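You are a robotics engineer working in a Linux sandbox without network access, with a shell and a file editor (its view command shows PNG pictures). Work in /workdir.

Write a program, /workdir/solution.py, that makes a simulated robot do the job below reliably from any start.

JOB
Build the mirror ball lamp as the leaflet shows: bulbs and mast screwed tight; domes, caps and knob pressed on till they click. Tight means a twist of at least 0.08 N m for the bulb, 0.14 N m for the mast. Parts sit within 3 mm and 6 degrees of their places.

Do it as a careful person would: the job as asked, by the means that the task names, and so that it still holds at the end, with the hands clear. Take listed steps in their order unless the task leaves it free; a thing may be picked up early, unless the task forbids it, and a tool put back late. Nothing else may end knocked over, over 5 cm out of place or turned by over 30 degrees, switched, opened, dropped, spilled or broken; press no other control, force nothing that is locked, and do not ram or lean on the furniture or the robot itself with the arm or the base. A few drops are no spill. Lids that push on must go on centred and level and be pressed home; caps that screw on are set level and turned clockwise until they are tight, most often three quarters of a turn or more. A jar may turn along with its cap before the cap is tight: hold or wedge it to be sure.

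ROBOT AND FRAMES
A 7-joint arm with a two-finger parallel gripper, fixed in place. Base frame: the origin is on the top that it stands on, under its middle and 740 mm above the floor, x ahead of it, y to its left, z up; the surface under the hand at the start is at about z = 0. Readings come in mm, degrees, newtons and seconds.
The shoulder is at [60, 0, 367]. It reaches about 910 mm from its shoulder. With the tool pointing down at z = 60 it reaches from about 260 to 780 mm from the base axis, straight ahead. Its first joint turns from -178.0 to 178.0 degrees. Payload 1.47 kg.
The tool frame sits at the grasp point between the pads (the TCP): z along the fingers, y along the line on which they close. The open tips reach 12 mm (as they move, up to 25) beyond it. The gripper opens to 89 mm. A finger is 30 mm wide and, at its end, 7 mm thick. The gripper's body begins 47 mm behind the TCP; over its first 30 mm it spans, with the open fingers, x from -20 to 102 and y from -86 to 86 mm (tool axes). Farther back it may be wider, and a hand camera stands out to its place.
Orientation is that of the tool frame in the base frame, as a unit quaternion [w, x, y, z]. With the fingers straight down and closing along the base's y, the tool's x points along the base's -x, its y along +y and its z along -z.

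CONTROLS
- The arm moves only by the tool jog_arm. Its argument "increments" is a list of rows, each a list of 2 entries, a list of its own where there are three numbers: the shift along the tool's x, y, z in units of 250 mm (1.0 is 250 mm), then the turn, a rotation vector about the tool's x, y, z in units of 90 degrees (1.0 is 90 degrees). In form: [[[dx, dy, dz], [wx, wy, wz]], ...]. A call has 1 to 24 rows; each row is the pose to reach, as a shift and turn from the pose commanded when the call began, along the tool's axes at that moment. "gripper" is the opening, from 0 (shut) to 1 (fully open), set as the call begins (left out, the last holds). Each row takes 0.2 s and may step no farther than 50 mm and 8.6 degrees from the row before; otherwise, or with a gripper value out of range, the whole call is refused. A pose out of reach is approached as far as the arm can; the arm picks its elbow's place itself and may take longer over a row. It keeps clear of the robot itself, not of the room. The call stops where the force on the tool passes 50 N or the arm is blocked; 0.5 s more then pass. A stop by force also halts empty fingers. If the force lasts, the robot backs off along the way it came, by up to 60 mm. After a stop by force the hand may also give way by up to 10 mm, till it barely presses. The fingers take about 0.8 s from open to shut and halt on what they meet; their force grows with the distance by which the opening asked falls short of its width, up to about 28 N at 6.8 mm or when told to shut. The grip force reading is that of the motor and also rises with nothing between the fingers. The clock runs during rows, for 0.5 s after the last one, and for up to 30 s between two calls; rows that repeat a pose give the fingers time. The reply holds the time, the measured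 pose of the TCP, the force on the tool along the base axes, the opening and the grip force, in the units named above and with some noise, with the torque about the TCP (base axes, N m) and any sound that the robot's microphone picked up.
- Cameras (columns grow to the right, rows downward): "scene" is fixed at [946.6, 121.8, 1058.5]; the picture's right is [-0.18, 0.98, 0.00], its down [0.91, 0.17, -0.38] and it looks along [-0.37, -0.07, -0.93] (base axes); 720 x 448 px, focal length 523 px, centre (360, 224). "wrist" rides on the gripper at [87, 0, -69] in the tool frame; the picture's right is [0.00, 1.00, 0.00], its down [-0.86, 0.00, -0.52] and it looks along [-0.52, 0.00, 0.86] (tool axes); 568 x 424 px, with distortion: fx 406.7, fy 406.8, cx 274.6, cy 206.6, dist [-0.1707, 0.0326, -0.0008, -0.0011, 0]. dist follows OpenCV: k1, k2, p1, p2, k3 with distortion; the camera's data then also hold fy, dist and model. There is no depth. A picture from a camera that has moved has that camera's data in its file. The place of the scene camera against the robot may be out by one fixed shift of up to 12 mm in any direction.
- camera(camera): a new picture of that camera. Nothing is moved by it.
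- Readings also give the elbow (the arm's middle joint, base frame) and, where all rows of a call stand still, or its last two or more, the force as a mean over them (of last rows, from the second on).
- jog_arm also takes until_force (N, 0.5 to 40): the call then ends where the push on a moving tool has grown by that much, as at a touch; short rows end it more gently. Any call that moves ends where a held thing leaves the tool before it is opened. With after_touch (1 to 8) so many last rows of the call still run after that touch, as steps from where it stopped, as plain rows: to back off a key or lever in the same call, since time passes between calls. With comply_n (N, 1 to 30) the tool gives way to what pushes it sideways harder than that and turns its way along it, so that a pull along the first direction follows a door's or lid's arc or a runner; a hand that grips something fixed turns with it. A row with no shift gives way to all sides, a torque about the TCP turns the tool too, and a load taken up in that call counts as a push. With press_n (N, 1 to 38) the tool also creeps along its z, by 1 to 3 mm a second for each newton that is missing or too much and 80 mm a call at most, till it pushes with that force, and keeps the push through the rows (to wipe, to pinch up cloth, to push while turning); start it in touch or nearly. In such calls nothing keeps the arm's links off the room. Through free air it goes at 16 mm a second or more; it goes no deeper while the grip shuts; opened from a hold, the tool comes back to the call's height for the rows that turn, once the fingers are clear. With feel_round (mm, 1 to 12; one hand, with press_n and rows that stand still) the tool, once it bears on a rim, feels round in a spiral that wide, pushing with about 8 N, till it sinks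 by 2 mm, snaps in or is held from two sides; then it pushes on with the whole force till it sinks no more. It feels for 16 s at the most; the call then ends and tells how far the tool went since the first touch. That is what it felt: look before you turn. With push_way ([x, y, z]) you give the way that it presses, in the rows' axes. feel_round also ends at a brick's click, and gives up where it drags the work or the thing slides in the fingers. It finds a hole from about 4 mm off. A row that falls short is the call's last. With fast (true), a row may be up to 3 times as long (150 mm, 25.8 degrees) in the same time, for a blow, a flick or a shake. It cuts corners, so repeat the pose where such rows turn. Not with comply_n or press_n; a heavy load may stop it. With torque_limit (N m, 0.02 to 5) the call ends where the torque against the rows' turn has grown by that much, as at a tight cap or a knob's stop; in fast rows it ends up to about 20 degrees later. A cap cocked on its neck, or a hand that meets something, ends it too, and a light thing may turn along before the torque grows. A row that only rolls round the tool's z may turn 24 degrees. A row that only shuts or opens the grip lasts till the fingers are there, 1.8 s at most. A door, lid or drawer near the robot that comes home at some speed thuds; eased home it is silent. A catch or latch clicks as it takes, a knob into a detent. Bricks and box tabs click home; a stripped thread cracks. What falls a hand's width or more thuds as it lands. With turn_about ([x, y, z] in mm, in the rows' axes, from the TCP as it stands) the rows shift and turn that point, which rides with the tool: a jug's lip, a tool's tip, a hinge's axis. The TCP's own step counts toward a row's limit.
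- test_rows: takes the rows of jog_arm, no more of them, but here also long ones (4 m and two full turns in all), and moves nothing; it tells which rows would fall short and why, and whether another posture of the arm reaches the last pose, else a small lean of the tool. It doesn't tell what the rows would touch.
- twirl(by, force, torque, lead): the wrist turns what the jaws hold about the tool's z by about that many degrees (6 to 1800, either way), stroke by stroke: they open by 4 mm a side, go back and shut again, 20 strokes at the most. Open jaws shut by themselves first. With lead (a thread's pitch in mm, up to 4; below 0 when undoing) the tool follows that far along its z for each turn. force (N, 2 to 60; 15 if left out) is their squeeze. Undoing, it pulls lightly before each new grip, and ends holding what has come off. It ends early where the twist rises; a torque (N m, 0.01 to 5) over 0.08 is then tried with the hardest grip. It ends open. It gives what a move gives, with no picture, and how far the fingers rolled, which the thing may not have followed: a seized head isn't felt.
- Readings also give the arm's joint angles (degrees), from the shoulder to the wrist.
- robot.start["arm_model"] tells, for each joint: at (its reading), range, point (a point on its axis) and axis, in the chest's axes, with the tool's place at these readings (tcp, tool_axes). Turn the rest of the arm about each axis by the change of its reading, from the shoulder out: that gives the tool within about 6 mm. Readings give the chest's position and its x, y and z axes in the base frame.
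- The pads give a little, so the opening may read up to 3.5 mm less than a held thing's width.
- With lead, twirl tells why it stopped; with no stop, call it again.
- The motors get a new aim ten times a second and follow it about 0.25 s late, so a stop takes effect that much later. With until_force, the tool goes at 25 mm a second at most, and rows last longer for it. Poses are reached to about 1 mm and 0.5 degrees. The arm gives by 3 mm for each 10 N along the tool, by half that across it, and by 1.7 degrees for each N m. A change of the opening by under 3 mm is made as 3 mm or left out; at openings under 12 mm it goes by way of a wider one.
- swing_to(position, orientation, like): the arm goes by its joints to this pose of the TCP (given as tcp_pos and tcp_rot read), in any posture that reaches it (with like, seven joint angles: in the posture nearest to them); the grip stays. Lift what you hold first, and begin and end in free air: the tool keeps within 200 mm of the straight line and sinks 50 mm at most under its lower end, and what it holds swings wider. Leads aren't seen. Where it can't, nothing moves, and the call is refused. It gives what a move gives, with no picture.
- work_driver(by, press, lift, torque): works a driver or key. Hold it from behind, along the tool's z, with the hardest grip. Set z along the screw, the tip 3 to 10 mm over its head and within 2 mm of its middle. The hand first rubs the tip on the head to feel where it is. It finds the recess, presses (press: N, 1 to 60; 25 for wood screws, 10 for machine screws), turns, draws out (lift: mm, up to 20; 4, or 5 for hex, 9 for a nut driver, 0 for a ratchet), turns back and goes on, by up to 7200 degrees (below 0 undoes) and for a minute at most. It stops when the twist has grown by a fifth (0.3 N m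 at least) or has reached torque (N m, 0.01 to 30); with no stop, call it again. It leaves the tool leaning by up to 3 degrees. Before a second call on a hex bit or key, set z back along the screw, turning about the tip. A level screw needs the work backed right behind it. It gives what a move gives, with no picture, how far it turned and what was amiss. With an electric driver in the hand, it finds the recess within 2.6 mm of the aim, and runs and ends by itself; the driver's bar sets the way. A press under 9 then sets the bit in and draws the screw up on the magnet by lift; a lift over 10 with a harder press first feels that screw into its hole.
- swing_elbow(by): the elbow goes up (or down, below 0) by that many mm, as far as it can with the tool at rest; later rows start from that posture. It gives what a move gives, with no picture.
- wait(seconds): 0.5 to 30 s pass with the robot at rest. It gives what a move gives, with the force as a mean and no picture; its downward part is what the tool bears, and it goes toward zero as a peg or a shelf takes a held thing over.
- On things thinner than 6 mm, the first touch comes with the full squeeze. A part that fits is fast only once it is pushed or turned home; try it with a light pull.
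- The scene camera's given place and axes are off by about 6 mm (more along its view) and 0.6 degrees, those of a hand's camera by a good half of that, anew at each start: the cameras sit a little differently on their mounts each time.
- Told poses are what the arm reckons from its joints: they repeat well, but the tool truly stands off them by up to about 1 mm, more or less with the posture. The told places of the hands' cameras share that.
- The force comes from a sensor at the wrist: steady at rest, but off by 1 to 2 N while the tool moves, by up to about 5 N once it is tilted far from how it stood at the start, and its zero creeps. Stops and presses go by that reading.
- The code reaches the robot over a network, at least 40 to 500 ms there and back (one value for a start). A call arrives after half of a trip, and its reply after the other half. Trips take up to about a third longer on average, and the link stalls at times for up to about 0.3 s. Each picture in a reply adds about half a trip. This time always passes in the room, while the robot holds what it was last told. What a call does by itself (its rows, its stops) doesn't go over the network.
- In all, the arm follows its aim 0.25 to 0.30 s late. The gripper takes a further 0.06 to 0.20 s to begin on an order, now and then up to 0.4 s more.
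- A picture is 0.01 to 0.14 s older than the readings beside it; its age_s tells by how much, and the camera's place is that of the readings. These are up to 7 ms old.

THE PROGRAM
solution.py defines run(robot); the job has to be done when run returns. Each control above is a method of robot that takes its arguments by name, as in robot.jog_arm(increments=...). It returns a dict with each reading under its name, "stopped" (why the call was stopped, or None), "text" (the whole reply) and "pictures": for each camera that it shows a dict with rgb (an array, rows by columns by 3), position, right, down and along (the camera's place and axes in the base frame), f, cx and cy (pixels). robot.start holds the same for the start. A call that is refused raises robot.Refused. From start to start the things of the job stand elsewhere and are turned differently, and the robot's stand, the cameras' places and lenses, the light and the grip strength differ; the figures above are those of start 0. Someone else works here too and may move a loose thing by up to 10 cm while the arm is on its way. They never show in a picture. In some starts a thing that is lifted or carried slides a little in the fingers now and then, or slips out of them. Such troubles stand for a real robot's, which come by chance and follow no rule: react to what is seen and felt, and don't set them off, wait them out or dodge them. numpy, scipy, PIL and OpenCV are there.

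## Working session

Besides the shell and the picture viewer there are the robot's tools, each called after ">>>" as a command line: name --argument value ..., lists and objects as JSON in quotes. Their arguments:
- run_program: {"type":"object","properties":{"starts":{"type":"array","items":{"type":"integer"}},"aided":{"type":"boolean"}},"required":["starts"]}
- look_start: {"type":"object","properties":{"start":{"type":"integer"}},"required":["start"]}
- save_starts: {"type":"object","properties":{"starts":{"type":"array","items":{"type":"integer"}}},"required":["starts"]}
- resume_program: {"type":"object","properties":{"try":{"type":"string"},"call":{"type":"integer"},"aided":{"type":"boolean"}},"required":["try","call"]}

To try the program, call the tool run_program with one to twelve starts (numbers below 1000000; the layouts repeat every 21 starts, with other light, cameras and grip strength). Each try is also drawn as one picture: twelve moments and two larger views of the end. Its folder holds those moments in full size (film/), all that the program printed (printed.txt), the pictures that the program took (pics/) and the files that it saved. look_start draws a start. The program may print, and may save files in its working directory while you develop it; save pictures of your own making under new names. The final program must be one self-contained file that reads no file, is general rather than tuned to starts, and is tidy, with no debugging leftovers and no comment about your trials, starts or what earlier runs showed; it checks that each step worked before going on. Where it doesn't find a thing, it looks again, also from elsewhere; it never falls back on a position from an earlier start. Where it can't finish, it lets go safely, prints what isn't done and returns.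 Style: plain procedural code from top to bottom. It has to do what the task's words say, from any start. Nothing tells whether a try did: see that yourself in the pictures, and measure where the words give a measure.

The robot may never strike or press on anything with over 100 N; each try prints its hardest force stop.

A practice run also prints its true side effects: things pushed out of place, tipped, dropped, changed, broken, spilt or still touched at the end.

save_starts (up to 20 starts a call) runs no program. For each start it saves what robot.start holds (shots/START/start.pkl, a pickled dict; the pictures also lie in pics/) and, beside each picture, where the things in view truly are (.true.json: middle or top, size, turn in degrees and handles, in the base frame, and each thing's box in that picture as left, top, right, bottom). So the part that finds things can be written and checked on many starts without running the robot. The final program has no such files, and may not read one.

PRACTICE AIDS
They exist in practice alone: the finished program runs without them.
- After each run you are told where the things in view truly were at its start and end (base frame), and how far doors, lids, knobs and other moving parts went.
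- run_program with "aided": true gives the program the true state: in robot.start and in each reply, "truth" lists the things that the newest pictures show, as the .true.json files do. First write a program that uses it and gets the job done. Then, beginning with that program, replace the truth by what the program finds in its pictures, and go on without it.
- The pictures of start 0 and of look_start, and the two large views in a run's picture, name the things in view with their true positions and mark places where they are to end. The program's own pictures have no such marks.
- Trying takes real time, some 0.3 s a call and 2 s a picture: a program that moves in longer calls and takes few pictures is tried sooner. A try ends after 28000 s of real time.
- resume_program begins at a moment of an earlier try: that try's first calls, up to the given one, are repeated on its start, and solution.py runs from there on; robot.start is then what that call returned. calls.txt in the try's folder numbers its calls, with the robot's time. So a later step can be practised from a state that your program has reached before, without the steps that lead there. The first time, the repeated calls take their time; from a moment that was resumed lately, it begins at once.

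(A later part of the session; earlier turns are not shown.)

```bash
cd /workdir; export PYTHONPATH=.:$PYTHONPATH; python3 final.py tmp/fin.py; wc -l tmp/fin.py; grep -n "^# ------" tmp/fin.py; sed -n 86,330p tmp/fin.py
```

```text
unused: ['run']
long: [] lines 2483
2483 tmp/fin.py
27:# ---------------------------------------------------------------- geometry
89:# ---------------------------------------------------------------- the kit
200:# ---------------------------------------------------------------- the arm's kinematics and shape
322:# ---------------------------------------------------------------- the room: how far things are from the robot
430:# ---------------------------------------------------------------- pictures
538:# ---------------------------------------------------------------- what things look like
687:# ---------------------------------------------------------------- fitting a pose to the edges
816:# ---------------------------------------------------------------- finding things in pictures
1088:# ---------------------------------------------------------------- moving
1275:# ---------------------------------------------------------------- looking
1611:# ---------------------------------------------------------------- choosing grasps and ways to set down
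1851:# ---------------------------------------------------------------- taking, holding and setting down
2079:# ---------------------------------------------------------------- making parts easier to take
2218:# ---------------------------------------------------------------- setting parts on the lamp
    return turn(axis, angle_between(a, b)) if np.linalg.norm(axis) > 1e-9 else np.eye(3)


# ---------------------------------------------------------------- the kit

# Each part's frame has its origin in the middle of its foot and z along its axis, pointing up in the finished lamp.
# outline: (radius, height) from foot to top; grip: the heights between which the fingers may take it;
# pinches: other such heights, which only serve to get it out of a tight spot or to stand it up;
# mouth: radius of the opening in its foot; bore: (radius, height) of a hole that shows from above;
# way: the heights of its foot over the table where it meets the lamp, where the hand lets it go, and in the end;
# clicks: it has to be pressed on; faint: how well it still matches from a side where it mirrors the table.
DOME = dict(outline=[(25, 0), (25, 60), (23.2, 66.8), (18.3, 72.2), (9.2, 74.8)], grip=(25, 60), count=1, mouth=23.2,
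            pinches=[(0, 24)], way=(106, 41.5, 40.3), clicks=True, faint=0.3)
PARTS = {
    "fuse": dict(outline=[(3.1, 0), (3.1, 32)], grip=(20, 32), count=1, colour="white", way=(55, 46, 40.3)),
    "fuse top": dict(outline=[(3.1, 0), (3.1, 3)], count=0, colour="white"),  # What shows of a fuse in its holder.
    "knob": dict(outline=[(10.5, 0), (10.5, 17), (9.5, 18.5)], grip=(0, 17), count=1, colour="grey", mouth=3.6,
                 way=(55, 44, 43), clicks=True),
    "fuse cap": dict(outline=[(12, 0), (12, 26.5)], grip=(0, 26), count=1, colour="orange", mouth=8.6,
                     way=(72.5, 50, 48.8), clicks=True),
    "reflector": dict(outline=[(19.4, 0), (19.4, 15)], grip=(0, 15), count=4, colour="grey", mouth=11.4,
                      bore=(11.4, 2), way=(64.5, 48, 48)),
    "bulb": dict(outline=[(3.2, 0), (6.3, 2.7), (6.5, 16.8), (12.8, 30.2), (12.8, 50), (9.2, 55.2), (4, 57.8)],
                 grip=(30.5, 49.5), count=4, colour="grey", way=(64.5, 55.3, 48.3)),
    "mast": dict(outline=[(15, 0), (15, 21), (7, 21), (7, 45), (3, 45), (3, 160)], grip=(24, 45), count=1,
                 pinches=[(0, 21)], colour="grey", way=(60, 51.3, 48)),
    "blue dome": dict(DOME, colour="blue"),
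    "green dome": dict(DOME, colour="green"),
    "yellow dome": dict(DOME, colour="yellow"),
    "red dome": dict(DOME, colour="red"),
    "collar": dict(outline=[(16, 0), (16, 13)], grip=(0, 13), count=1, colour="yellow", mouth=3.5, bore=(3.5, 12),
                   way=(208, 147, 92.5)),
    "ball": dict(outline=[(12, 0), (20, 4), (32.5, 15), (38.2, 27.5), (39, 38), (38.2, 47.3), (32.3, 60.5),
                          (20.3, 71.5), (10, 75), (10, 90)], grip=(76, 90), count=1, colour="grey", mouth=3.5,
                 pinches=[(28, 48)], bore=(3.5, 90), way=(208, 105, 105), faint=0.42),
    "top cap": dict(outline=[(8, 0), (8, 16), (7, 17.5)], grip=(0, 17), count=1, colour="purple", mouth=3.6,
                    way=(208, 198, 197), clicks=True),
}
MAST_NUT = (0, 21)
BALL_MIDDLE = 38.0

# Places on the lamp's base, in its own frame.
SOCKETS = {"blue": (-70, 55), "green": (70, 55), "yellow": (70, -55), "red": (-70, -55)}
HOLDER, SHAFT, STUD = (0, 68), (0, -68), (0, 0)
PLATE_HALF, PLATE_TOP, SOCKET_TOP = (110, 95), 40.3, 64.5

# The steps of the leaflet: which part goes where.
STEPS = ([("fuse", HOLDER), ("knob", SHAFT), ("fuse cap", HOLDER)]
         + [(kind, spot) for kind in ("reflector", "bulb") for spot in SOCKETS.values()] + [("mast", STUD)]
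         + [(f"{colour} dome", spot) for colour, spot in SOCKETS.items()]
         + [("collar", STUD), ("ball", STUD), ("top cap", STUD)])

# The wooden rack, in a frame under the fuse's hole.
RACK_HOLES = [(-61 - 58.0 * i, 0) for i in range(4)]
RACK_MIDDLE, RACK_HALF, RACK_TOP = -117.5, (142.5, 25.0), 18.0

FLOORS = {"lamp": PLATE_TOP, "rack": RACK_TOP}  # What else than the table a part may fall on.

# The plate of the robot's stand, and the pole on it.
STAND_MIDDLE, STAND_HALF, STAND_POLE = (-17.5, 42), (152.5, 170), (-130, 170)

# The leaflet leans back from its lower edge.
LEAFLET_HALF_WIDTH, LEAFLET_BACK, LEAFLET_TOP = 211.0, 149.0, 259.0


def length_of(kind):
    return PARTS[kind]["outline"][-1][1]


def radius_of(kind, height=None):
    """The part's radius at these heights (0 beyond its ends), or its largest."""
    radii, heights = np.array(PARTS[kind]["outline"], float).T
    return radii.max() if height is None else np.interp(height, heights + 1e-3 * np.arange(len(radii)), radii, 0, 0)


def grip_width(kind, grip=None):
    return 2 * radius_of(kind, np.mean(grip or PARTS[kind]["grip"]))


def grip_point(kind, frame):
    return apply(frame, UP * np.mean(PARTS[kind]["grip"]))


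def middle_of(kind, frame):
    return apply(frame, [0, 0, length_of(kind) / 2])


def resting_pose(kind, spot, rise, yaw):
    """The part on the table with its middle over spot, its axis pointing to yaw and rising by that angle."""
    up, along = np.sin(np.radians(rise)), np.cos(np.radians(rise))
    axis = heading(yaw) * along + UP * up
    outline = np.array(PARTS[kind]["outline"][2 if kind == "bulb" and 0 < rise < 45 else 0:], float)
    foot = np.array([spot[0], spot[1], 0.0]) - axis * [1, 1, 0] * length_of(kind) / 2
    return pose(foot + UP * (outline[:, 0] * along - outline[:, 1] * up).max(), axes_from(axis))


def resting_rises(kind, fallen):
    """The slopes of the axis at which a part is laid out, or may come to rest after a fall."""
    if kind == "bulb":
        return [-2, 22]
    if kind == "mast":
        return [-4.3, 90]
    if kind == "fuse":
        return [0, 90]
    if not fallen:
        return [90, 0] if "dome" in kind else [90]
    return [90, 0] if kind == "collar" else [90, -28] if kind == "ball" else [90, 0, -90]


def leaning_rises(kind):
    """The slopes at which it may lean on something else."""
    return [] if kind in ("ball", "fuse") else [-16, 10, 22] if kind == "mast" else [-60, -30, 30, 60]


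# ---------------------------------------------------------------- the arm's kinematics and shape

# Capsules round the links: link, two ends and radius, in the chest's axes with all joints at zero.
LINK_CAPSULES = [(3, (60, 0, 60), (60, 0, 240), 62), (4, (112, -75, 293), (50, -40, 400), 55),
                 (4, (35, 0, 400), (35, 0, 470), 50), (5, (35, 0, 470), (35, -70, 560), 38),
                 (5, (35, -70, 560), (35, -72, 635), 38), (6, (35, -50, 635), (35, 18, 635), 44),
                 (6, (-41, 0, 625), (-41, 0, 715), 42), (6, (35, 12, 635), (-41, 8, 630), 44)]


def learn_arm(model, chest):
    """Joint axes and the tool's pose with all joints at zero, from the robot's own description."""
    points, axes = np.array(model["point"], float), unit(model["axis"])
    tool = pose(model["tcp"], Rotation.from_matrix(np.array(model["tool_axes"]).T).as_matrix())
    for i in range(6, -1, -1):
        back = turn(axes[i], -model["at"][i])
        undo = pose(points[i] - back @ points[i], back)
        points[i + 1:], axes[i + 1:], tool = apply(undo, points[i + 1:]), axes[i + 1:] @ back.T, undo @ tool
    balls = [(link, *(np.add(a, t * np.subtract(b, a)) + chest), radius) for link, a, b, radius in LINK_CAPSULES
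             for t in np.linspace(0, 1, int(np.linalg.norm(np.subtract(b, a)) / 45) + 2)]
    state.update(joint_points=points + chest, joint_axes=axes, tool_at_zero=shifted(tool, chest),
                 joint_range=np.array(model["range"], float), link_balls=np.array(balls))


def link_frames(joints):
    """For rows of joint angles: how each of the seven links has moved from where it is at zero."""
    q = np.radians(joints)
    frames = np.zeros((len(q), 7, 4, 4))
    so_far = np.eye(4)
    for i in range(7):
        cross = np.cross(np.eye(3), state["joint_axes"][i])
        axes = np.eye(3) + np.sin(q[:, i, None, None]) * cross + (1 - np.cos(q[:, i, None, None])) * (cross @ cross)
        step = np.tile(np.eye(4), (len(q), 1, 1))
        step[:, :3, :3], step[:, :3, 3] = axes, state["joint_points"][i] - axes @ state["joint_points"][i]
        frames[:, i] = so_far = so_far @ step
    return frames


def tool_poses(joints):
    return link_frames(joints)[:, 6] @ state["tool_at_zero"]


def solve_joints(targets, seeds, rounds=30, settle=0.25):
    """Damped least squares from the seeds. Spare freedom keeps the elbow up and the joints off their limits."""
    q = np.array(seeds, float)
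    low, high = state["joint_range"].T + np.array([[5], [-5]])
    for i in range(rounds + 1):
        frames = link_frames(q)
        tools = frames[:, 6] @ state["tool_at_zero"]
        error = np.hstack([(targets[:, :3, 3] - tools[:, :3, 3]) / 300,
                           Rotation.from_matrix(targets[:, :3, :3] @ tools[:, :3, :3].transpose(0, 2, 1)).as_rotvec()])
        if i == rounds:
            break
        axes = np.einsum("njab,jb->nja", frames[:, :, :3, :3], state["joint_axes"])
        points = np.einsum("njab,jb->nja", frames[:, :, :3, :3], state["joint_points"]) + frames[:, :, :3, 3]
        jacobian = np.concatenate([np.cross(axes, tools[:, None, :3, 3] - points) / 300, axes], axis=2)
        wish = np.radians(np.clip(q, low + 20, high - 20) - q - q * [0, 0, 0.5, 0, 0.25, 0, 0])
        wish *= settle * (i < rounds - 6)
        rest = error - np.einsum("nja,nj->na", jacobian, wish)
        square = jacobian.transpose(0, 2, 1) @ jacobian + (0.01 if i < rounds - 8 else 0.0005) * np.eye(6)
        step = np.degrees(wish + (jacobian @ np.linalg.solve(square, rest[..., None]))[..., 0])
        q += step * np.minimum(1, 25 / (np.abs(step).max(axis=1, keepdims=True) + 1e-9))
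        q[:, :6] = np.clip(q[:, :6], low[:6], high[:6])
    if settle:
        q[:, 6] = (q[:, 6] + 180) % 360 - 180
    reached = (np.abs(error).max(axis=1) < 0.002) & (q[:, 6] >= low[6]) & (q[:, 6] <= high[6])
    return q, reached


def postures(targets):
    """For each tool pose the joint angles with the elbow up, and whether they reach it."""
    wrists = targets[:, :3, 3] - 247 * targets[:, :3, 2] - state["joint_points"][0]
    bearing, reach = np.arctan2(wrists[:, 1], wrists[:, 0]), np.hypot(wrists[:, 0], wrists[:, 1])
    seeds = np.zeros((len(targets), 7))
    seeds[:, 0], seeds[:, 1] = np.degrees(bearing), np.interp(reach, [150, 650], [-5, 60])
    seeds[:, 3] = np.interp(reach, [150, 650], [160, 60])
    outward = targets[:, 0, 2] * np.cos(bearing) + targets[:, 1, 2] * np.sin(bearing)
    seeds[:, 5] = np.degrees(np.arctan2(outward, targets[:, 2, 2])) % 360 - seeds[:, 1] - seeds[:, 3]
    local = tool_poses(seeds)[:, :3, :3].transpose(0, 2, 1) @ targets[:, :3, :3]
    seeds[:, 6] = np.degrees(np.arctan2(local[:, 1, 0] - local[:, 0, 1], local[:, 0, 0] + local[:, 1, 1]))
    return solve_joints(targets, seeds)


def posture_cost(joints):
    """Small for postures far from the joints' limits, from a stretched or twisted arm, and from those that failed."""
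    low, high = state["joint_range"].T
    near_limit = np.clip(30 - np.minimum(joints - low, high - joints), 0, None) / 25
    failed = sum(4 * np.exp(-(np.abs(joints - other).max(axis=1) / 20) ** 2) for other in state["shunned"])
    return ((near_limit ** 2).sum(axis=1) + (np.clip(np.abs(joints[:, 3] - 100) - 50, 0, None) / 15) ** 2
            + (joints[:, 2] / 70) ** 2 + (joints[:, 4] / 110) ** 2 + failed)


def tip_depth(width):
    """How far the finger tips reach beyond the TCP at this opening."""
    return np.sqrt(55 ** 2 - (width / 2 - 9) ** 2) - 29.9


def hand_balls(width):
    """Balls (x, y, z, radius) that fill the gripper at this opening, in the tool frame."""
    tip, half = tip_depth(width), width / 2
    finger = [(x, half + 3.7, tip - 3.7, 3.9) for x in (-11.5, -6, 0, 6, 11.5)]
    finger += [(x, half + 4.2, tip - 11, 4.6) for x in (-11, -4, 4, 11)]
    finger += [(x, half + 6.5, tip - depth, 7) for x in (-9, 0, 9) for depth in (21, 32)]
    finger += [(x, half + 9, tip - 47, 11) for x in (-5, 5)]
    finger += [(0, half + 22, tip - 60, 11), (0, half + 31, tip - 78, 12), (0, half / 2 + 38, -82, 12)]
    body = [(0, y, -68, 23) for y in (9, 30)] + [(x, y, -95, 25) for x in (-5, 5) for y in (10, 28)]
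    body += [(0, 13, -127, 37), (0, 44, -166, 13)] + [(-44, 7, z, 14) for z in (-92, -112)]
    one_side = np.array(finger + body, float)
    camera = [(92, 0, -79, 20), (68, 0, -100, 11), (50, 0, -113, 11)]
    return np.vstack([one_side, one_side * [1, -1, 1, 1], camera])


def place_balls(frames, balls):
    """Balls given in a frame, for many poses of that frame."""
    centres = np.einsum("nab,kb->nka", frames[:, :3, :3], balls[:, :3]) + frames[:, None, :3, 3]
    return np.concatenate([centres, np.broadcast_to(balls[:, 3:], (len(frames), len(balls), 1))], axis=2)


def arm_balls(joints):
    frames, balls = link_frames(joints), state["link_balls"]
    return np.hstack([place_balls(frames[:, link - 1], balls[balls[:, 0] == link, 1:]) for link in (3, 4, 5, 6)])


# ---------------------------------------------------------------- the room: how far things are from the robot

FAR = 80.0  # Distances beyond this are not told apart.
LAMP_POSTS = [(spot, radius, top) for spot in SOCKETS.values() for radius, top in ((11, SOCKET_TOP), (22, 48))]
LAMP_POSTS += [(HOLDER, 8, 55), (SHAFT, 3, 55), (STUD, 3, 60), (STUD, 16, 48)]


def outside(beyond):
    """The distance to a solid, from how far a point lies beyond each of its faces."""
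```

```bash
cd /workdir; export PYTHONPATH=.:$PYTHONPATH; rm -rf bak/src_047; cp -r src bak/src_047; python3 final.py; cp solution.py bak/final_047.py; grep -nE "DBG|dbg|CKPT|truth|open\(|pickle" solution.py; tail -22 solution.py
```

```text
unused: ['run']
long: [] lines 2483
        print(trouble)
    try:
        if state["held"]:
            jog(robot, shifted(state["tool"], -UP * state["tool"][2, 3]), step=5, until_force=5)
            let_go(robot)
        if state["lamp"]["pose"] is not None:
            look_at(robot, apply(state["lamp"]["pose"], UP * 100), 400)
    except (Trouble, robot.Refused) as trouble:
        print(trouble)


def run(robot):
    begin(robot)
    done = 0
    try:
        explore(robot)
        while done < len(STEPS) and do_step(robot, *STEPS[done]):
            done += 1
    except (Trouble, robot.Refused) as trouble:
        print(trouble)
    stand_clear(robot)
    print("Not done: " + ", ".join(kind for kind, _ in STEPS[done:]) if STEPS[done:] else "The lamp is built.")
```

>>> run_program --starts '[190,191,192,193,194,195,196,197,198,199,200,201]'

```text
start 190: the program ran to its end; ended at 1785 s after 930 calls; force stops 0; side effects: none; picture: runs/047_start190/film.png
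truly, at the start (base frame, mm): lamp base middle [495.0, 141.0, 33.0], turned 45.0 degrees; reflector middle [456.0, -49.0, 8.0], turned -56.0 degrees; reflector middle [423.0, -231.0, 8.0], turned -168.0 degrees; reflector middle [279.0, -179.0, 8.0], turned 39.0 degrees; reflector middle [399.0, -120.0, 8.0], turned 15.0 degrees; fuse middle [700.0, 99.0, 21.0], turned 45.0 degrees; collar middle [664.0, 250.0, 7.0], turned -150.0 degrees; mirror ball middle [688.0, 491.0, 45.0], turned -78.0 degrees; bulb middle [592.0, -70.0, 13.0], turned -24.0 degrees; red dome middle [320.0, 94.0, 38.0], turned 48.0 degrees; bulb middle [687.0, 170.0, 13.0], turned -4.0 degrees; yellow dome middle [801.0, 225.0, 25.0], turned 9.0 degrees; bulb middle [496.0, -175.0, 13.0], turned -27.0 degrees; green dome middle [301.0, -93.0, 38.0], turned 25.0 degrees; bulb middle [593.0, 259.0, 13.0], turned 27.0 degrees; blue dome middle [381.0, 14.0, 25.0], turned -106.0 degrees
truly, at the end (base frame, mm): lamp base middle [495.0, 141.0, 33.0], turned 45.0 degrees; mirror ball middle [495.0, 141.0, 150.0], turned 119.0 degrees; red dome middle [484.0, 52.0, 78.0], turned 18.0 degrees; yellow dome middle [583.0, 151.0, 78.0], turned -37.0 degrees; green dome middle [506.0, 229.0, 78.0], turned 100.0 degrees; blue dome middle [406.0, 130.0, 78.0], turned 76.0 degrees; fuse cap middle [447.0, 189.0, 62.0], turned 75.0 degrees; speed knob middle [543.0, 92.0, 53.0], turned -180.0 degrees; mast middle [495.0, 141.0, 128.0], turned -56.0 degrees; tip cap middle [495.0, 141.0, 205.0], turned -91.0 degrees; bulb rack middle [617.0, 16.0, 9.0], turned 45.0 degrees
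bulb: the bulb lies otherwise than it seemed
yellow dome: the yellow dome is not where it was
ball: the ball slipped out of the fingers
The lamp is built.

start 191: the program ran to its end; ended at 1603 s after 882 calls; force stops 0; side effects: none; picture: runs/047_start191/film.png
truly, at the start (base frame, mm): lamp base middle [479.0, 188.0, 33.0], turned -139.0 degrees; reflector middle [268.0, -84.0, 8.0], turned -116.0 degrees; reflector middle [515.0, 18.0, 8.0], turned 159.0 degrees; reflector middle [245.0, 25.0, 8.0], turned -62.0 degrees; reflector middle [438.0, -238.0, 8.0], turned -11.0 degrees; fuse middle [627.0, 6.0, 21.0], turned 50.0 degrees; collar middle [672.0, 313.0, 7.0], turned 132.0 degrees; mirror ball middle [711.0, 227.0, 45.0], turned 37.0 degrees; bulb middle [454.0, -20.0, 13.0], turned -154.0 degrees; red dome middle [240.0, -215.0, 25.0], turned -72.0 degrees; bulb middle [717.0, 41.0, 13.0], turned -77.0 degrees; yellow dome middle [575.0, 360.0, 25.0], turned -77.0 degrees; bulb middle [595.0, 83.0, 13.0], turned -4.0 degrees; green dome middle [381.0, -98.0, 25.0], turned -11.0 degrees; bulb middle [650.0, 106.0, 13.0], turned 31.0 degrees; blue dome middle [326.0, -12.0, 25.0], turned -7.0 degrees
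truly, at the end (base frame, mm): lamp base middle [479.0, 188.0, 33.0], turned -140.0 degrees; mirror ball middle [479.0, 188.0, 150.0], turned 47.0 degrees; red dome middle [497.0, 275.0, 78.0], turned 100.0 degrees; yellow dome middle [390.0, 184.0, 78.0], turned 70.0 degrees; green dome middle [461.0, 100.0, 78.0], turned -64.0 degrees; blue dome middle [568.0, 191.0, 78.0], turned -63.0 degrees; fuse cap middle [523.0, 136.0, 62.0], turned 153.0 degrees; speed knob middle [435.0, 240.0, 53.0], turned 2.0 degrees; tip cap middle [479.0, 188.0, 205.0], turned -10.0 degrees; leaflet middle [267.0, 339.0, 133.0], turned 54.0 degrees
The lamp is built.

start 192: the program ran to its end; ended at 1739 s after 824 calls; force stops 0; side effects: none; picture: runs/047_start192/film.png
truly, at the start (base frame, mm): lamp base middle [318.0, -370.0, 33.0], turned 86.0 degrees; reflector middle [508.0, -654.0, 8.0], turned 147.0 degrees; reflector middle [421.0, -719.0, 8.0], turned 177.0 degrees; reflector middle [394.0, -528.0, 8.0], turned 5.0 degrees; reflector middle [421.0, -650.0, 8.0], turned 162.0 degrees; collar middle [362.0, 27.0, 7.0], turned -166.0 degrees; mirror ball middle [206.0, -10.0, 45.0], turned 16.0 degrees; bulb middle [505.0, -533.0, 13.0], turned 60.0 degrees; red dome middle [225.0, -562.0, 38.0], turned 97.0 degrees; bulb middle [165.0, -454.0, 13.0], turned -40.0 degrees; yellow dome middle [187.0, -198.0, 25.0], turned -27.0 degrees; bulb middle [497.0, -77.0, 13.0], turned -3.0 degrees; green dome middle [333.0, -629.0, 25.0], turned 42.0 degrees; bulb middle [332.0, -215.0, 13.0], turned -9.0 degrees; blue dome middle [324.0, -533.0, 38.0], turned 90.0 degrees; fuse cap middle [539.0, -400.0, 14.0], turned 142.0 degrees
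truly, at the end (base frame, mm): lamp base middle [316.0, -369.0, 33.0], turned 86.0 degrees; mirror ball middle [316.0, -369.0, 150.0], turned 19.0 degrees; red dome middle [366.0, -443.0, 78.0], turned 138.0 degrees; yellow dome middle [376.0, -303.0, 78.0], turned 26.0 degrees; green dome middle [266.0, -296.0, 78.0], turned -122.0 degrees; blue dome middle [257.0, -436.0, 78.0], turned 115.0 degrees; fuse cap middle [248.0, -365.0, 62.0], turned 168.0 degrees; speed knob middle [384.0, -374.0, 53.0], turned 162.0 degrees; tip cap middle [316.0, -369.0, 205.0], turned -155.0 degrees; leaflet middle [16.0, -446.0, 133.0], turned 91.0 degrees; bulb rack middle [475.0, -352.0, 9.0], turned 90.0 degrees
The lamp is built.

start 193: the program ran to its end; ended at 3980 s after 1806 calls; force stops 0; side effects: mb yellow on the floor; picture: runs/047_start193/film.png
truly, at the start (base frame, mm): lamp base middle [456.0, 80.0, 33.0], turned 150.0 degrees; reflector middle [409.0, -203.0, 8.0], turned 40.0 degrees; reflector middle [337.0, -268.0, 8.0], turned 39.0 degrees; reflector middle [392.0, -300.0, 8.0], turned -29.0 degrees; reflector middle [236.0, -355.0, 8.0], turned -155.0 degrees; fuse middle [665.0, -7.0, 21.0], turned 45.0 degrees; collar middle [752.0, 60.0, 7.0], turned 141.0 degrees; mirror ball middle [620.0, 191.0, 45.0], turned -130.0 degrees; bulb middle [265.0, -133.0, 13.0], turned 41.0 degrees; red dome middle [260.0, 22.0, 25.0], turned -146.0 degrees; bulb middle [723.0, -27.0, 13.0], turned -52.0 degrees; yellow dome middle [739.0, 304.0, 25.0], turned -104.0 degrees; bulb middle [669.0, 113.0, 13.0], turned 35.0 degrees; green dome middle [210.0, -64.0, 38.0], turned 43.0 degrees; bulb middle [590.0, -189.0, 11.0], turned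 -45.0 degrees; blue dome middle [356.0, -71.0, 38.0], turned 21.0 degrees
truly, at the end (base frame, mm): lamp base middle [456.0, 80.0, 33.0], turned 150.0 degrees; reflector middle [544.0, 94.0, 56.0], turned 85.0 degrees; reflector middle [422.0, 162.0, 56.0], turned -110.0 degrees; collar middle [752.0, 60.0, 7.0], turned 141.0 degrees; mirror ball middle [620.0, 191.0, 45.0], turned -130.0 degrees; bulb middle [544.0, 93.0, 77.0], turned 149.0 degrees; red dome middle [260.0, 22.0, 25.0], turned -146.0 degrees; bulb middle [422.0, 162.0, 77.0], turned 117.0 degrees; yellow dome middle [543.0, -409.0, -715.0], turned 86.0 degrees; green dome middle [368.0, 67.0, 78.0], turned 179.0 degrees; blue dome middle [490.0, -2.0, 78.0], turned 21.0 degrees; fuse cap middle [422.0, 21.0, 62.0], turned 124.0 degrees; speed knob middle [489.0, 139.0, 53.0], turned -148.0 degrees; mast middle [456.0, 80.0, 128.0], turned 71.0 degrees; tip cap middle [469.0, -133.0, 9.0], turned 147.0 degrees; leaflet middle [268.0, 282.0, 133.0], turned 47.0 degrees
mast: the yellow dome slipped out of the fingers
mast: the mast did not become tight
yellow dome: the yellow dome slipped out of the fingers
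yellow dome: the yellow dome is not to be seen
yellow dome: the yellow dome is not to be seen
yellow dome: the fingers did not close on the yellow dome
yellow dome: the yellow dome is not where it was
yellow dome: the yellow dome is not to be seen
yellow dome: the yellow dome is not to be seen
yellow dome: the yellow dome is not to be seen
yellow dome: the yellow dome is not to be seen
yellow dome: the yellow dome is not to be seen
yellow dome: the yellow dome is not where it was
yellow dome: the yellow dome is not to be seen
yellow dome: the yellow dome is not to be seen
yellow dome: the yellow dome is not to be seen
yellow dome: the yellow dome is not to be seen
yellow dome: the yellow dome is not to be seen
yellow dome: the yellow dome is not to be seen
yellow dome: the yellow dome is not to be seen
yellow dome: the yellow dome is not to be seen
yellow dome: the yellow dome is not to be seen
Not done: yellow dome, red dome, collar, ball, top cap

start 194: the program ran to its end; ended at 1573 s after 841 calls; force stops 0; side effects: none; picture: runs/047_start194/film.png
truly, at the start (base frame, mm): lamp base middle [460.0, 177.0, 33.0], turned 45.0 degrees; reflector middle [416.0, -124.0, 8.0], turned 109.0 degrees; reflector middle [253.0, -108.0, 8.0], turned -17.0 degrees; reflector middle [261.0, -23.0, 8.0], turned 139.0 degrees; reflector middle [332.0, -44.0, 8.0], turned 54.0 degrees; fuse middle [680.0, 116.0, 21.0], turned 45.0 degrees; collar middle [609.0, 462.0, 7.0], turned 53.0 degrees; mirror ball middle [771.0, 381.0, 45.0], turned 57.0 degrees; bulb middle [216.0, -159.0, 13.0], turned -126.0 degrees; red dome middle [250.0, 139.0, 38.0], turned 29.0 degrees; bulb middle [455.0, -19.0, 13.0], turned -32.0 degrees; yellow dome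 middle [560.0, 368.0, 25.0], turned -148.0 degrees; bulb middle [699.0, 203.0, 13.0], turned 116.0 degrees; green dome middle [335.0, 54.0, 25.0], turned -136.0 degrees; bulb middle [635.0, 295.0, 13.0], turned 35.0 degrees; blue dome middle [335.0, -240.0, 25.0], turned 44.0 degrees
truly, at the end (base frame, mm): lamp base middle [460.0, 176.0, 33.0], turned 45.0 degrees; mirror ball middle [460.0, 177.0, 150.0], turned 143.0 degrees; red dome middle [449.0, 88.0, 78.0], turned -47.0 degrees; yellow dome middle [548.0, 187.0, 78.0], turned -75.0 degrees; green dome middle [470.0, 265.0, 78.0], turned 105.0 degrees; blue dome middle [371.0, 166.0, 78.0], turned 75.0 degrees; fuse cap middle [412.0, 225.0, 62.0], turned -178.0 degrees; speed knob middle [508.0, 128.0, 53.0], turned -55.0 degrees; mast middle [460.0, 176.0, 128.0], turned -49.0 degrees; tip cap middle [460.0, 176.0, 205.0], turned 168.0 degrees; leaflet middle [283.0, 411.0, 133.0], turned 44.0 degrees; bulb rack middle [597.0, 33.0, 9.0], turned 45.0 degrees
The lamp is built.

start 195: the program ran to its end; ended at 1634 s after 796 calls; force stops 0; side effects: none; picture: runs/047_start195/film.png
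truly, at the start (base frame, mm): lamp base middle [460.0, 177.0, 33.0], turned 45.0 degrees; reflector middle [417.0, -98.0, 8.0], turned 104.0 degrees; reflector middle [474.0, -140.0, 8.0], turned -12.0 degrees; reflector middle [380.0, -193.0, 8.0], turned 22.0 degrees; reflector middle [223.0, -169.0, 8.0], turned -21.0 degrees; collar middle [639.0, 21.0, 7.0], turned -34.0 degrees; mirror ball middle [533.0, 360.0, 45.0], turned -5.0 degrees; bulb middle [412.0, 25.0, 13.0], turned 59.0 degrees; red dome middle [245.0, 91.0, 25.0], turned 19.0 degrees; bulb middle [315.0, 221.0, 13.0], turned 42.0 degrees; yellow dome middle [787.0, 234.0, 25.0], turned 93.0 degrees; bulb middle [362.0, -54.0, 13.0], turned 157.0 degrees; green dome middle [263.0, -35.0, 38.0], turned 72.0 degrees; bulb middle [338.0, -125.0, 13.0], turned 39.0 degrees; blue dome middle [323.0, 34.0, 25.0], turned 2.0 degrees; fuse cap middle [820.0, 348.0, 14.0], turned 129.0 degrees
truly, at the end (base frame, mm): lamp base middle [459.0, 176.0, 33.0], turned 45.0 degrees; mirror ball middle [459.0, 177.0, 150.0], turned 8.0 degrees; red dome middle [448.0, 88.0, 78.0], turned -29.0 degrees; yellow dome middle [547.0, 186.0, 78.0], turned -49.0 degrees; green dome middle [470.0, 265.0, 78.0], turned 71.0 degrees; blue dome middle [370.0, 166.0, 78.0], turned 74.0 degrees; fuse cap middle [411.0, 225.0, 62.0], turned 23.0 degrees; speed knob middle [507.0, 128.0, 53.0], turned -123.0 degrees; tip cap middle [459.0, 176.0, 205.0], turned 8.0 degrees; leaflet middle [312.0, 417.0, 133.0], turned 42.0 degrees; bulb rack middle [572.0, 58.0, 9.0], turned 47.0 degrees
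The lamp is built.

start 196: the program ran to its end; ended at 2054 s after 971 calls; force stops 0; side effects: none; picture: runs/047_start196/film.png
truly, at the start (base frame, mm): lamp base middle [522.0, 72.0, 33.0], turned -35.0 degrees; reflector middle [490.0, -206.0, 8.0], turned 46.0 degrees; reflector middle [542.0, -244.0, 8.0], turned -87.0 degrees; reflector middle [419.0, -159.0, 8.0], turned 136.0 degrees; reflector middle [478.0, -284.0, 8.0], turned 170.0 degrees; fuse middle [735.0, -7.0, 21.0], turned 45.0 degrees; collar middle [698.0, 306.0, 7.0], turned -151.0 degrees; mirror ball middle [660.0, 203.0, 45.0], turned 44.0 degrees; bulb middle [399.0, -68.0, 13.0], turned 5.0 degrees; red dome middle [339.0, 6.0, 25.0], turned -120.0 degrees; bulb middle [624.0, -211.0, 13.0], turned -60.0 degrees; yellow dome middle [555.0, 360.0, 25.0], turned -105.0 degrees; bulb middle [630.0, -41.0, 13.0], turned -135.0 degrees; green dome middle [352.0, -295.0, 25.0], turned 100.0 degrees; bulb middle [739.0, 61.0, 13.0], turned -65.0 degrees; blue dome middle [270.0, -75.0, 25.0], turned -143.0 degrees
truly, at the end (base frame, mm): lamp base middle [520.0, 71.0, 33.0], turned -35.0 degrees; mirror ball middle [520.0, 71.0, 150.0], turned 75.0 degrees; red dome middle [431.0, 67.0, 78.0], turned -81.0 degrees; yellow dome middle [545.0, -14.0, 78.0], turned -81.0 degrees; green dome middle [609.0, 75.0, 78.0], turned -53.0 degrees; blue dome middle [495.0, 156.0, 78.0], turned 85.0 degrees; fuse cap middle [559.0, 126.0, 62.0], turned -77.0 degrees; speed knob middle [480.0, 16.0, 54.0], turned 43.0 degrees; mast middle [520.0, 71.0, 128.0], turned 70.0 degrees; tip cap middle [520.0, 71.0, 205.0], turned 6.0 degrees; leaflet middle [296.0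, 217.0, 133.0], turned 42.0 degrees; bulb rack middle [652.0, -90.0, 9.0], turned 45.0 degrees
knob: the fingers did not close on the knob
mast: the mast did not become tight
The lamp is built.

start 197: the program ran to its end; ended at 1817 s after 989 calls; force stops 0; side effects: none; picture: runs/047_start197/film.png
truly, at the start (base frame, mm): lamp base middle [495.0, 141.0, 33.0], turned 45.0 degrees; reflector middle [447.0, -124.0, 8.0], turned -137.0 degrees; reflector middle [376.0, -161.0, 8.0], turned -179.0 degrees; reflector middle [299.0, 100.0, 8.0], turned -71.0 degrees; fuse middle [707.0, 114.0, 21.0], turned 42.0 degrees; collar middle [716.0, 368.0, 7.0], turned 24.0 degrees; mirror ball middle [813.0, 333.0, 45.0], turned 69.0 degrees; bulb middle [714.0, 36.0, 13.0], turned -89.0 degrees; red dome middle [350.0, 231.0, 25.0], turned 43.0 degrees; bulb middle [336.0, -230.0, 13.0], turned 113.0 degrees; yellow dome middle [627.0, 459.0, 25.0], turned -180.0 degrees; bulb middle [621.0, -41.0, 13.0], turned 156.0 degrees; bulb middle [671.0, 304.0, 13.0], turned 32.0 degrees; blue dome middle [390.0, -46.0, 25.0], turned -63.0 degrees; fuse cap middle [737.0, 186.0, 14.0], turned 96.0 degrees; speed knob middle [746.0, 267.0, 10.0], turned -76.0 degrees
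truly, at the end (base frame, mm): lamp base middle [494.0, 141.0, 33.0], turned 45.0 degrees; mirror ball middle [493.0, 141.0, 150.0], turned 159.0 degrees; red dome middle [483.0, 53.0, 78.0], turned -59.0 degrees; yellow dome middle [582.0, 152.0, 78.0], turned -44.0 degrees; green dome middle [505.0, 230.0, 78.0], turned 45.0 degrees; blue dome middle [405.0, 131.0, 78.0], turned 74.0 degrees; fuse cap middle [446.0, 190.0, 62.0], turned -175.0 degrees; speed knob middle [542.0, 93.0, 53.0], turned -15.0 degrees; tip cap middle [494.0, 141.0, 205.0], turned 74.0 degrees; leaflet middle [325.0, 419.0, 133.0], turned 44.0 degrees; bulb rack middle [618.0, 36.0, 9.0], turned 42.0 degrees
ball: the ball slipped out of the fingers
The lamp is built.

start 198: the program ran to its end; ended at 1857 s after 948 calls; force stops 0; side effects: none; picture: runs/047_start198/film.png
truly, at the start (base frame, mm): lamp base middle [460.0, 106.0, 33.0], turned 45.0 degrees; reflector middle [442.0, -227.0, 8.0], turned -85.0 degrees; reflector middle [385.0, -277.0, 8.0], turned -62.0 degrees; reflector middle [190.0, -194.0, 8.0], turned 35.0 degrees; reflector middle [245.0, 76.0, 8.0], turned -174.0 degrees; fuse middle [676.0, 121.0, 21.0], turned 49.0 degrees; collar middle [806.0, 205.0, 7.0], turned 67.0 degrees; mirror ball middle [646.0, 443.0, 45.0], turned 43.0 degrees; bulb middle [335.0, -241.0, 13.0], turned 134.0 degrees; red dome middle [286.0, -4.0, 25.0], turned -58.0 degrees; bulb middle [701.0, 18.0, 13.0], turned 111.0 degrees; yellow dome middle [494.0, 302.0, 25.0], turned 178.0 degrees; bulb middle [755.0, 153.0, 13.0], turned 152.0 degrees; green dome middle [258.0, -130.0, 25.0], turned 47.0 degrees; bulb middle [496.0, -174.0, 13.0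], turned -21.0 degrees; blue dome middle [407.0, -141.0, 25.0], turned 136.0 degrees
truly, at the end (base frame, mm): lamp base middle [459.0, 106.0, 33.0], turned 45.0 degrees; mirror ball middle [459.0, 107.0, 150.0], turned -39.0 degrees; red dome middle [448.0, 18.0, 78.0], turned -16.0 degrees; yellow dome middle [547.0, 117.0, 78.0], turned -59.0 degrees; green dome middle [470.0, 195.0, 78.0], turned 91.0 degrees; blue dome middle [371.0, 96.0, 78.0], turned 61.0 degrees; fuse cap middle [411.0, 155.0, 62.0], turned -144.0 degrees; speed knob middle [507.0, 58.0, 53.0], turned -76.0 degrees; tip cap middle [459.0, 106.0, 205.0], turned -160.0 degrees; leaflet middle [282.0, 368.0, 133.0], turned 51.0 degrees; bulb rack middle [599.0, 32.0, 9.0], turned 49.0 degrees
reflector: the fingers did not close on the reflector
The lamp is built.

start 199: the program ran to its end; ended at 2149 s after 962 calls; force stops 0; side effects: none; picture: runs/047_start199/film.png
truly, at the start (base frame, mm): lamp base middle [318.0, -389.0, 33.0], turned -45.0 degrees; reflector middle [40.0, -400.0, 8.0], turned 82.0 degrees; reflector middle [110.0, -211.0, 8.0], turned 3.0 degrees; reflector middle [62.0, -281.0, 8.0], turned 120.0 degrees; reflector middle [-2.0, -327.0, 8.0], turned -101.0 degrees; fuse middle [276.0, -594.0, 21.0], turned -45.0 degrees; collar middle [186.0, -598.0, 7.0], turned 44.0 degrees; mirror ball middle [519.0, -438.0, 45.0], turned 151.0 degrees; bulb middle [286.0, -548.0, 13.0], turned 44.0 degrees; red dome middle [283.0, -196.0, 25.0], turned 113.0 degrees; bulb middle [73.0, -470.0, 13.0], turned -150.0 degrees; yellow dome middle [489.0, -556.0, 25.0], turned -141.0 degrees; bulb middle [146.0, -342.0, 13.0], turned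 -148.0 degrees; green dome middle [-83.0, -262.0, 25.0], turned 93.0 degrees; bulb middle [383.0, -579.0, 13.0], turned 79.0 degrees; blue dome middle [181.0, -126.0, 25.0], turned 93.0 degrees
truly, at the end (base frame, mm): lamp base middle [318.0, -389.0, 33.0], turned -45.0 degrees; mirror ball middle [319.0, -389.0, 150.0], turned 121.0 degrees; red dome middle [230.0, -378.0, 78.0], turned -151.0 degrees; yellow dome middle [328.0, -478.0, 78.0], turned -149.0 degrees; green dome middle [407.0, -400.0, 78.0], turned 112.0 degrees; blue dome middle [308.0, -301.0, 78.0], turned -24.0 degrees; fuse cap middle [367.0, -341.0, 62.0], turned 150.0 degrees; speed knob middle [270.0, -437.0, 53.0], turned 148.0 degrees; tip cap middle [318.0, -389.0, 205.0], turned -55.0 degrees; leaflet middle [525.0, -192.0, 133.0], turned -48.0 degrees; bulb rack middle [193.0, -512.0, 9.0], turned -45.0 degrees
reflector: the fingers did not close on the reflector
The lamp is built.

start 200: the program ran to its end; ended at 1582 s after 897 calls; force stops 0; side effects: none; picture: runs/047_start200/film.png
truly, at the start (base frame, mm): lamp base middle [530.0, -35.0, 33.0], turned 135.0 degrees; reflector middle [839.0, -123.0, 8.0], turned 83.0 degrees; reflector middle [781.0, -59.0, 8.0], turned 139.0 degrees; reflector middle [806.0, -315.0, 8.0], turned -179.0 degrees; reflector middle [868.0, -58.0, 8.0], turned 44.0 degrees; fuse middle [573.0, 170.0, 21.0], turned 135.0 degrees; collar middle [542.0, 218.0, 7.0], turned 38.0 degrees; mirror ball middle [435.0, 240.0, 45.0], turned -115.0 degrees; bulb middle [474.0, -173.0, 13.0], turned 8.0 degrees; red dome middle [587.0, -215.0, 25.0], turned -146.0 degrees; bulb middle [693.0, -97.0, 13.0], turned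 -8.0 degrees; yellow dome middle [258.0, 30.0, 25.0], turned 145.0 degrees; bulb middle [480.0, 142.0, 13.0], turned -44.0 degrees; green dome middle [635.0, -316.0, 38.0], turned 136.0 degrees; bulb middle [648.0, 204.0, 13.0], turned 3.0 degrees; blue dome middle [731.0, -171.0, 25.0], turned 130.0 degrees
truly, at the end (base frame, mm): lamp base middle [529.0, -36.0, 33.0], turned 135.0 degrees; mirror ball middle [530.0, -36.0, 150.0], turned -175.0 degrees; red dome middle [618.0, -47.0, 78.0], turned 77.0 degrees; yellow dome middle [519.0, 52.0, 78.0], turned 74.0 degrees; green dome middle [441.0, -25.0, 78.0], turned -179.0 degrees; blue dome middle [540.0, -124.0, 78.0], turned -151.0 degrees; fuse cap middle [481.0, -84.0, 62.0], turned 118.0 degrees; speed knob middle [578.0, 12.0, 52.0], turned -2.0 degrees; tip cap middle [529.0, -36.0, 205.0], turned 19.0 degrees; leaflet middle [350.0, -303.0, 133.0], turned 128.0 degrees; bulb rack middle [656.0, 87.0, 9.0], turned 135.0 degrees
The lamp is built.

start 201: the program ran to its end; ended at 1757 s after 855 calls; force stops 0; side effects: none; picture: runs/047_start201/film.png
truly, at the start (base frame, mm): lamp base middle [413.0, 162.0, 33.0], turned 46.0 degrees; reflector middle [400.0, -41.0, 8.0], turned -48.0 degrees; reflector middle [355.0, -94.0, 8.0], turned -139.0 degrees; fuse middle [629.0, 99.0, 21.0], turned 45.0 degrees; collar middle [623.0, 250.0, 7.0], turned 162.0 degrees; mirror ball middle [513.0, 337.0, 45.0], turned 69.0 degrees; bulb middle [673.0, 198.0, 13.0], turned 28.0 degrees; red dome middle [288.0, -230.0, 25.0], turned -136.0 degrees; bulb middle [459.0, 0.0, 13.0], turned -26.0 degrees; yellow dome middle [524.0, 486.0, 25.0], turned -174.0 degrees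; bulb middle [419.0, -145.0, 13.0], turned -127.0 degrees; green dome middle [207.0, 51.0, 25.0], turned -126.0 degrees; bulb middle [745.0, 102.0, 11.0], turned -58.0 degrees; blue dome middle [329.0, -5.0, 25.0], turned 132.0 degrees; fuse cap middle [761.0, 181.0, 14.0], turned -165.0 degrees; speed knob middle [621.0, 413.0, 10.0], turned 143.0 degrees
truly, at the end (base frame, mm): lamp base middle [412.0, 162.0, 33.0], turned 45.0 degrees; mirror ball middle [412.0, 162.0, 150.0], turned 40.0 degrees; red dome middle [402.0, 73.0, 78.0], turned -15.0 degrees; yellow dome middle [501.0, 173.0, 78.0], turned -73.0 degrees; green dome middle [422.0, 250.0, 78.0], turned -39.0 degrees; blue dome middle [324.0, 150.0, 78.0], turned 77.0 degrees; fuse cap middle [364.0, 209.0, 62.0], turned -75.0 degrees; speed knob middle [461.0, 114.0, 53.0], turned 113.0 degrees; tip cap middle [412.0, 162.0, 205.0], turned -119.0 degrees; leaflet middle [242.0, 313.0, 133.0], turned 52.0 degrees
bulb: the fingers did not close on the bulb
The lamp is built.
```

```bash
cd /workdir; ls runs/047_start193; ls runs/047_start193/pics | wc -l; ls runs/047_start193/film; cat runs/047_start193/printed.txt | head -5; grep -n twirl runs/047_start193/calls.txt; grep -n twirl runs/047_start196/calls.txt
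```

```text
calls.txt
film
film.png
pics
printed.txt
solution.py
892
00_0s.png
01_104s.png
02_165s.png
03_328s.png
04_502s.png
05_1069s.png
06_1322s.png
07_1812s.png
08_2233s.png
09_3049s.png
10_3561s.png
11_3980s.png
mast: the yellow dome slipped out of the fingers
mast: the mast did not become tight
yellow dome: the yellow dome slipped out of the fingers
yellow dome: the yellow dome is not to be seen
yellow dome: the yellow dome is not to be seen
297:297 591.1 s twirl
333:333 710.1 s twirl
370:370 836.1 s twirl
439:439 1014.9 s twirl
539:539 1255.4 s twirl
623:623 1461.9 s twirl
329:329 675.3 s twirl
367:367 795.2 s twirl
403:403 922.0 s twirl
442:442 1048.2 s twirl
481:481 1169.4 s twirl
571:571 1391.8 s twirl
```

View /workdir/runs/047_start193/film.png

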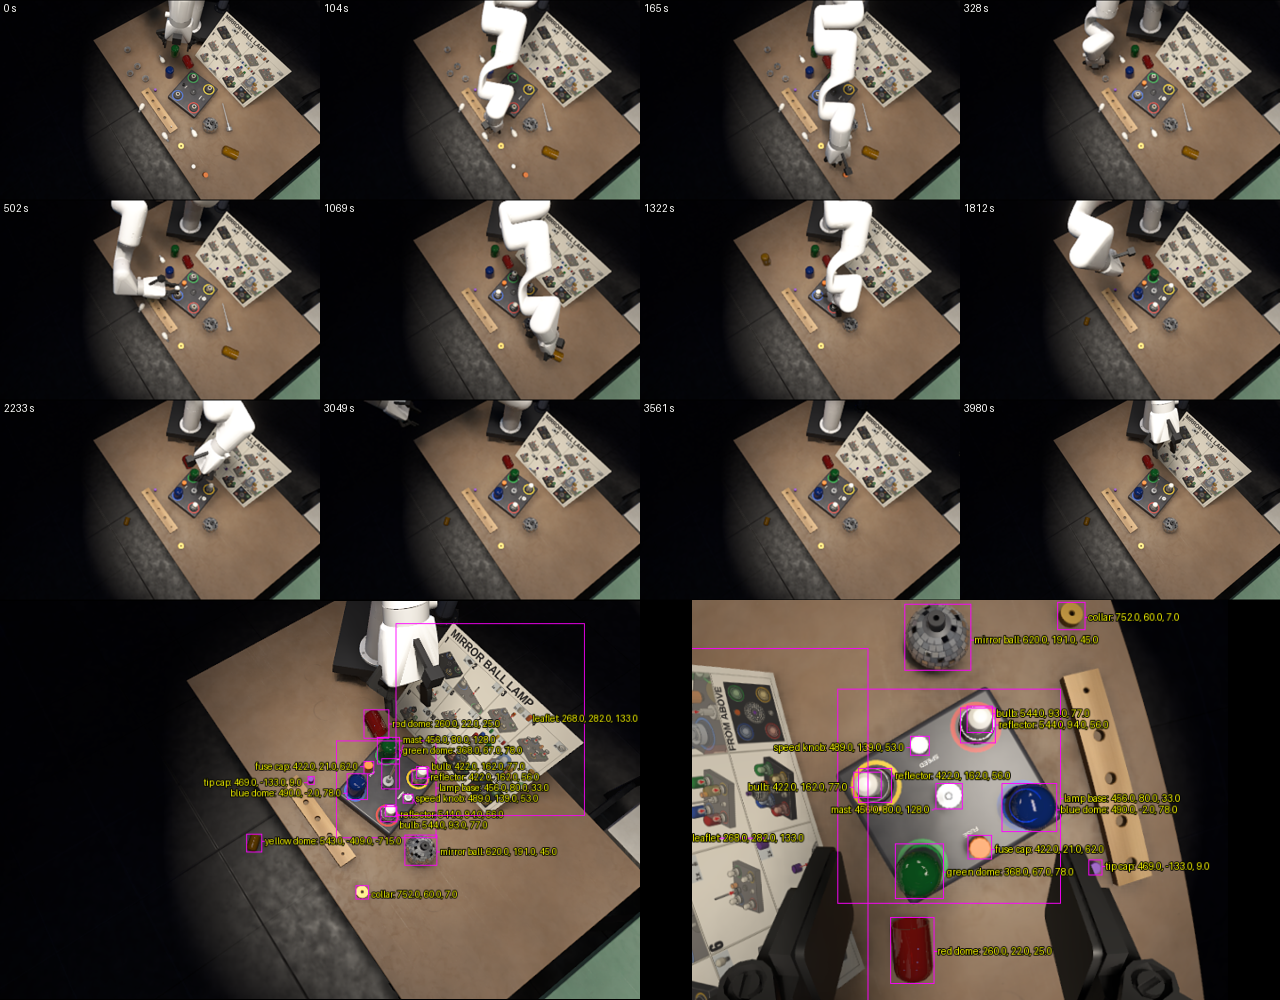

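```bash
cd /workdir; awk '$2>1660 && $2<1830' runs/047_start193/calls.txt | awk '{printf "%s:%s:%s  ", $1,$2,substr($4,1,4)}'; echo; ls runs/047_start193/pics | head -5;  cat runs/047_start193/pics/$(ls runs/047_start193/pics | grep json | sed -n 100p); echo; sed -n 535,630p runs/047_start193/calls.txt | awk '{printf "%s:%s:%s  ", $1,$2,substr($4,1,4)}'
```

```text
738:1662.2:jog_  739:1664.6:swin  740:1668.1:swin  741:1669.4:swin  742:1669.8:came  743:1673.8:jog_  744:1674.9:jog_  745:1677.0:jog_  746:1678.4:wait  747:1680.4:jog_  748:1682.3:jog_  749:1684.6:swin  750:1686.5:swin  751:1688.1:swin  752:1690.5:wait  753:1692.5:swin  754:1692.8:came  755:1696.5:swin  756:1696.8:came  757:1699.7:swin  758:1700.0:came  759:1703.1:swin  760:1705.0:swin  761:1705.3:came  762:1707.3:swin  763:1711.5:swin  764:1712.7:swin  765:1713.1:came  766:1719.2:swin  767:1720.8:swin  768:1721.2:came  769:1723.4:swin  770:1723.8:came  771:1727.1:swin  772:1730.1:swin  773:1730.4:came  774:1733.8:swin  775:1734.1:came  776:1736.4:swin  777:1739.1:swin  778:1739.5:came  779:1741.8:swin  780:1743.7:swin  781:1744.1:came  782:1747.2:swin  783:1750.0:swin  784:1750.3:came  785:1754.3:swin  786:1755.6:swin  787:1755.9:came  788:1762.5:swin  789:1765.0:swin  790:1768.2:swin  791:1768.5:came  792:1770.8:swin  793:1772.6:swin  794:1773.0:came  795:1775.0:swin  796:1779.7:swin  797:1781.8:swin  798:1782.2:came  799:1787.6:swin  800:1789.3:swin  801:1789.7:came  802:1792.0:swin  803:1792.4:came  804:1795.4:swin  805:1797.3:swin  806:1797.6:came  807:1801.2:swin  808:1801.6:came  809:1805.1:swin  810:1805.5:came  811:1808.4:swin  812:1808.7:came  813:1811.8:swin  814:1813.8:swin  815:1814.2:came  816:1817.5:swin  817:1820.5:swin  818:1820.9:came  819:1823.4:swin  820:1826.3:swin  821:1829.5:swin  822:1829.8:came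  
000_scene.json
000_scene.png
000_wrist.json
000_wrist.png
004_wrist.json
{"position": [444.1, -230.4, 342.5], "right": [-0.4542, 0.8605, 0.2307], "down": [0.8603, 0.4909, -0.1373], "along": [-0.2314, 0.1362, -0.9633], "f": 406.7, "cx": 274.6, "cy": 206.6, "fy": 406.8, "dist": [-0.1707, 0.0326, -0.0008, -0.0011, 0], "model": "radial", "age_s": 0.033}
535:1191.2:jog_  536:1192.3:jog_  537:1193.4:jog_  538:1195.5:jog_  539:1255.4:twir  540:1257.5:jog_  541:1263.1:jog_  542:1267.3:swin  543:1268.7:swin  544:1269.1:came  545:1272.5:jog_  546:1274.8:jog_  547:1276.2:wait  548:1278.2:jog_  549:1279.7:jog_  550:1281.2:jog_  551:1282.7:jog_  552:1284.2:jog_  553:1285.7:jog_  554:1287.2:jog_  555:1288.7:jog_  556:1290.2:jog_  557:1291.7:jog_  558:1293.2:jog_  559:1294.7:jog_  560:1296.2:jog_  561:1297.7:jog_  562:1299.1:jog_  563:1300.4:jog_  564:1303.3:jog_  565:1307.6:jog_  566:1309.1:swin  567:1311.2:swin  568:1311.5:came  569:1315.0:jog_  570:1316.1:jog_  571:1317.2:jog_  572:1318.2:jog_  573:1320.3:jog_  574:1321.7:wait  575:1323.7:jog_  576:1325.2:jog_  577:1326.7:jog_  578:1328.2:jog_  579:1329.7:jog_  580:1331.2:jog_  581:1332.7:jog_  582:1334.2:jog_  583:1335.7:jog_  584:1337.2:jog_  585:1338.7:jog_  586:1340.2:jog_  587:1341.7:jog_  588:1343.1:jog_  589:1344.6:jog_  590:1345.9:jog_  591:1348.0:jog_  592:1352.6:jog_  593:1354.0:swin  594:1355.3:swin  595:1355.7:came  596:1358.9:jog_  597:1360.0:jog_  598:1362.1:jog_  599:1363.4:wait  600:1364.9:jog_  601:1366.4:jog_  602:1367.9:jog_  603:1369.4:jog_  604:1370.9:jog_  605:1372.4:jog_  606:1373.9:jog_  607:1375.4:jog_  608:1376.9:jog_  609:1378.4:jog_  610:1379.8:jog_  611:1381.3:jog_  612:1382.8:jog_  613:1384.3:jog_  614:1385.8:jog_  615:1387.3:jog_  616:1390.2:jog_  617:1391.8:jog_  618:1393.4:swin  619:1395.0:swin  620:1395.4:came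  621:1398.6:jog_  622:1400.9:jog_  623:1461.9:twir  624:1464.0:jog_  625:1469.9:jog_  626:1474.3:swin  627:1475.7:swin  628:1476.0:came  629:1479.5:jog_  630:1480.6:jog_  
```

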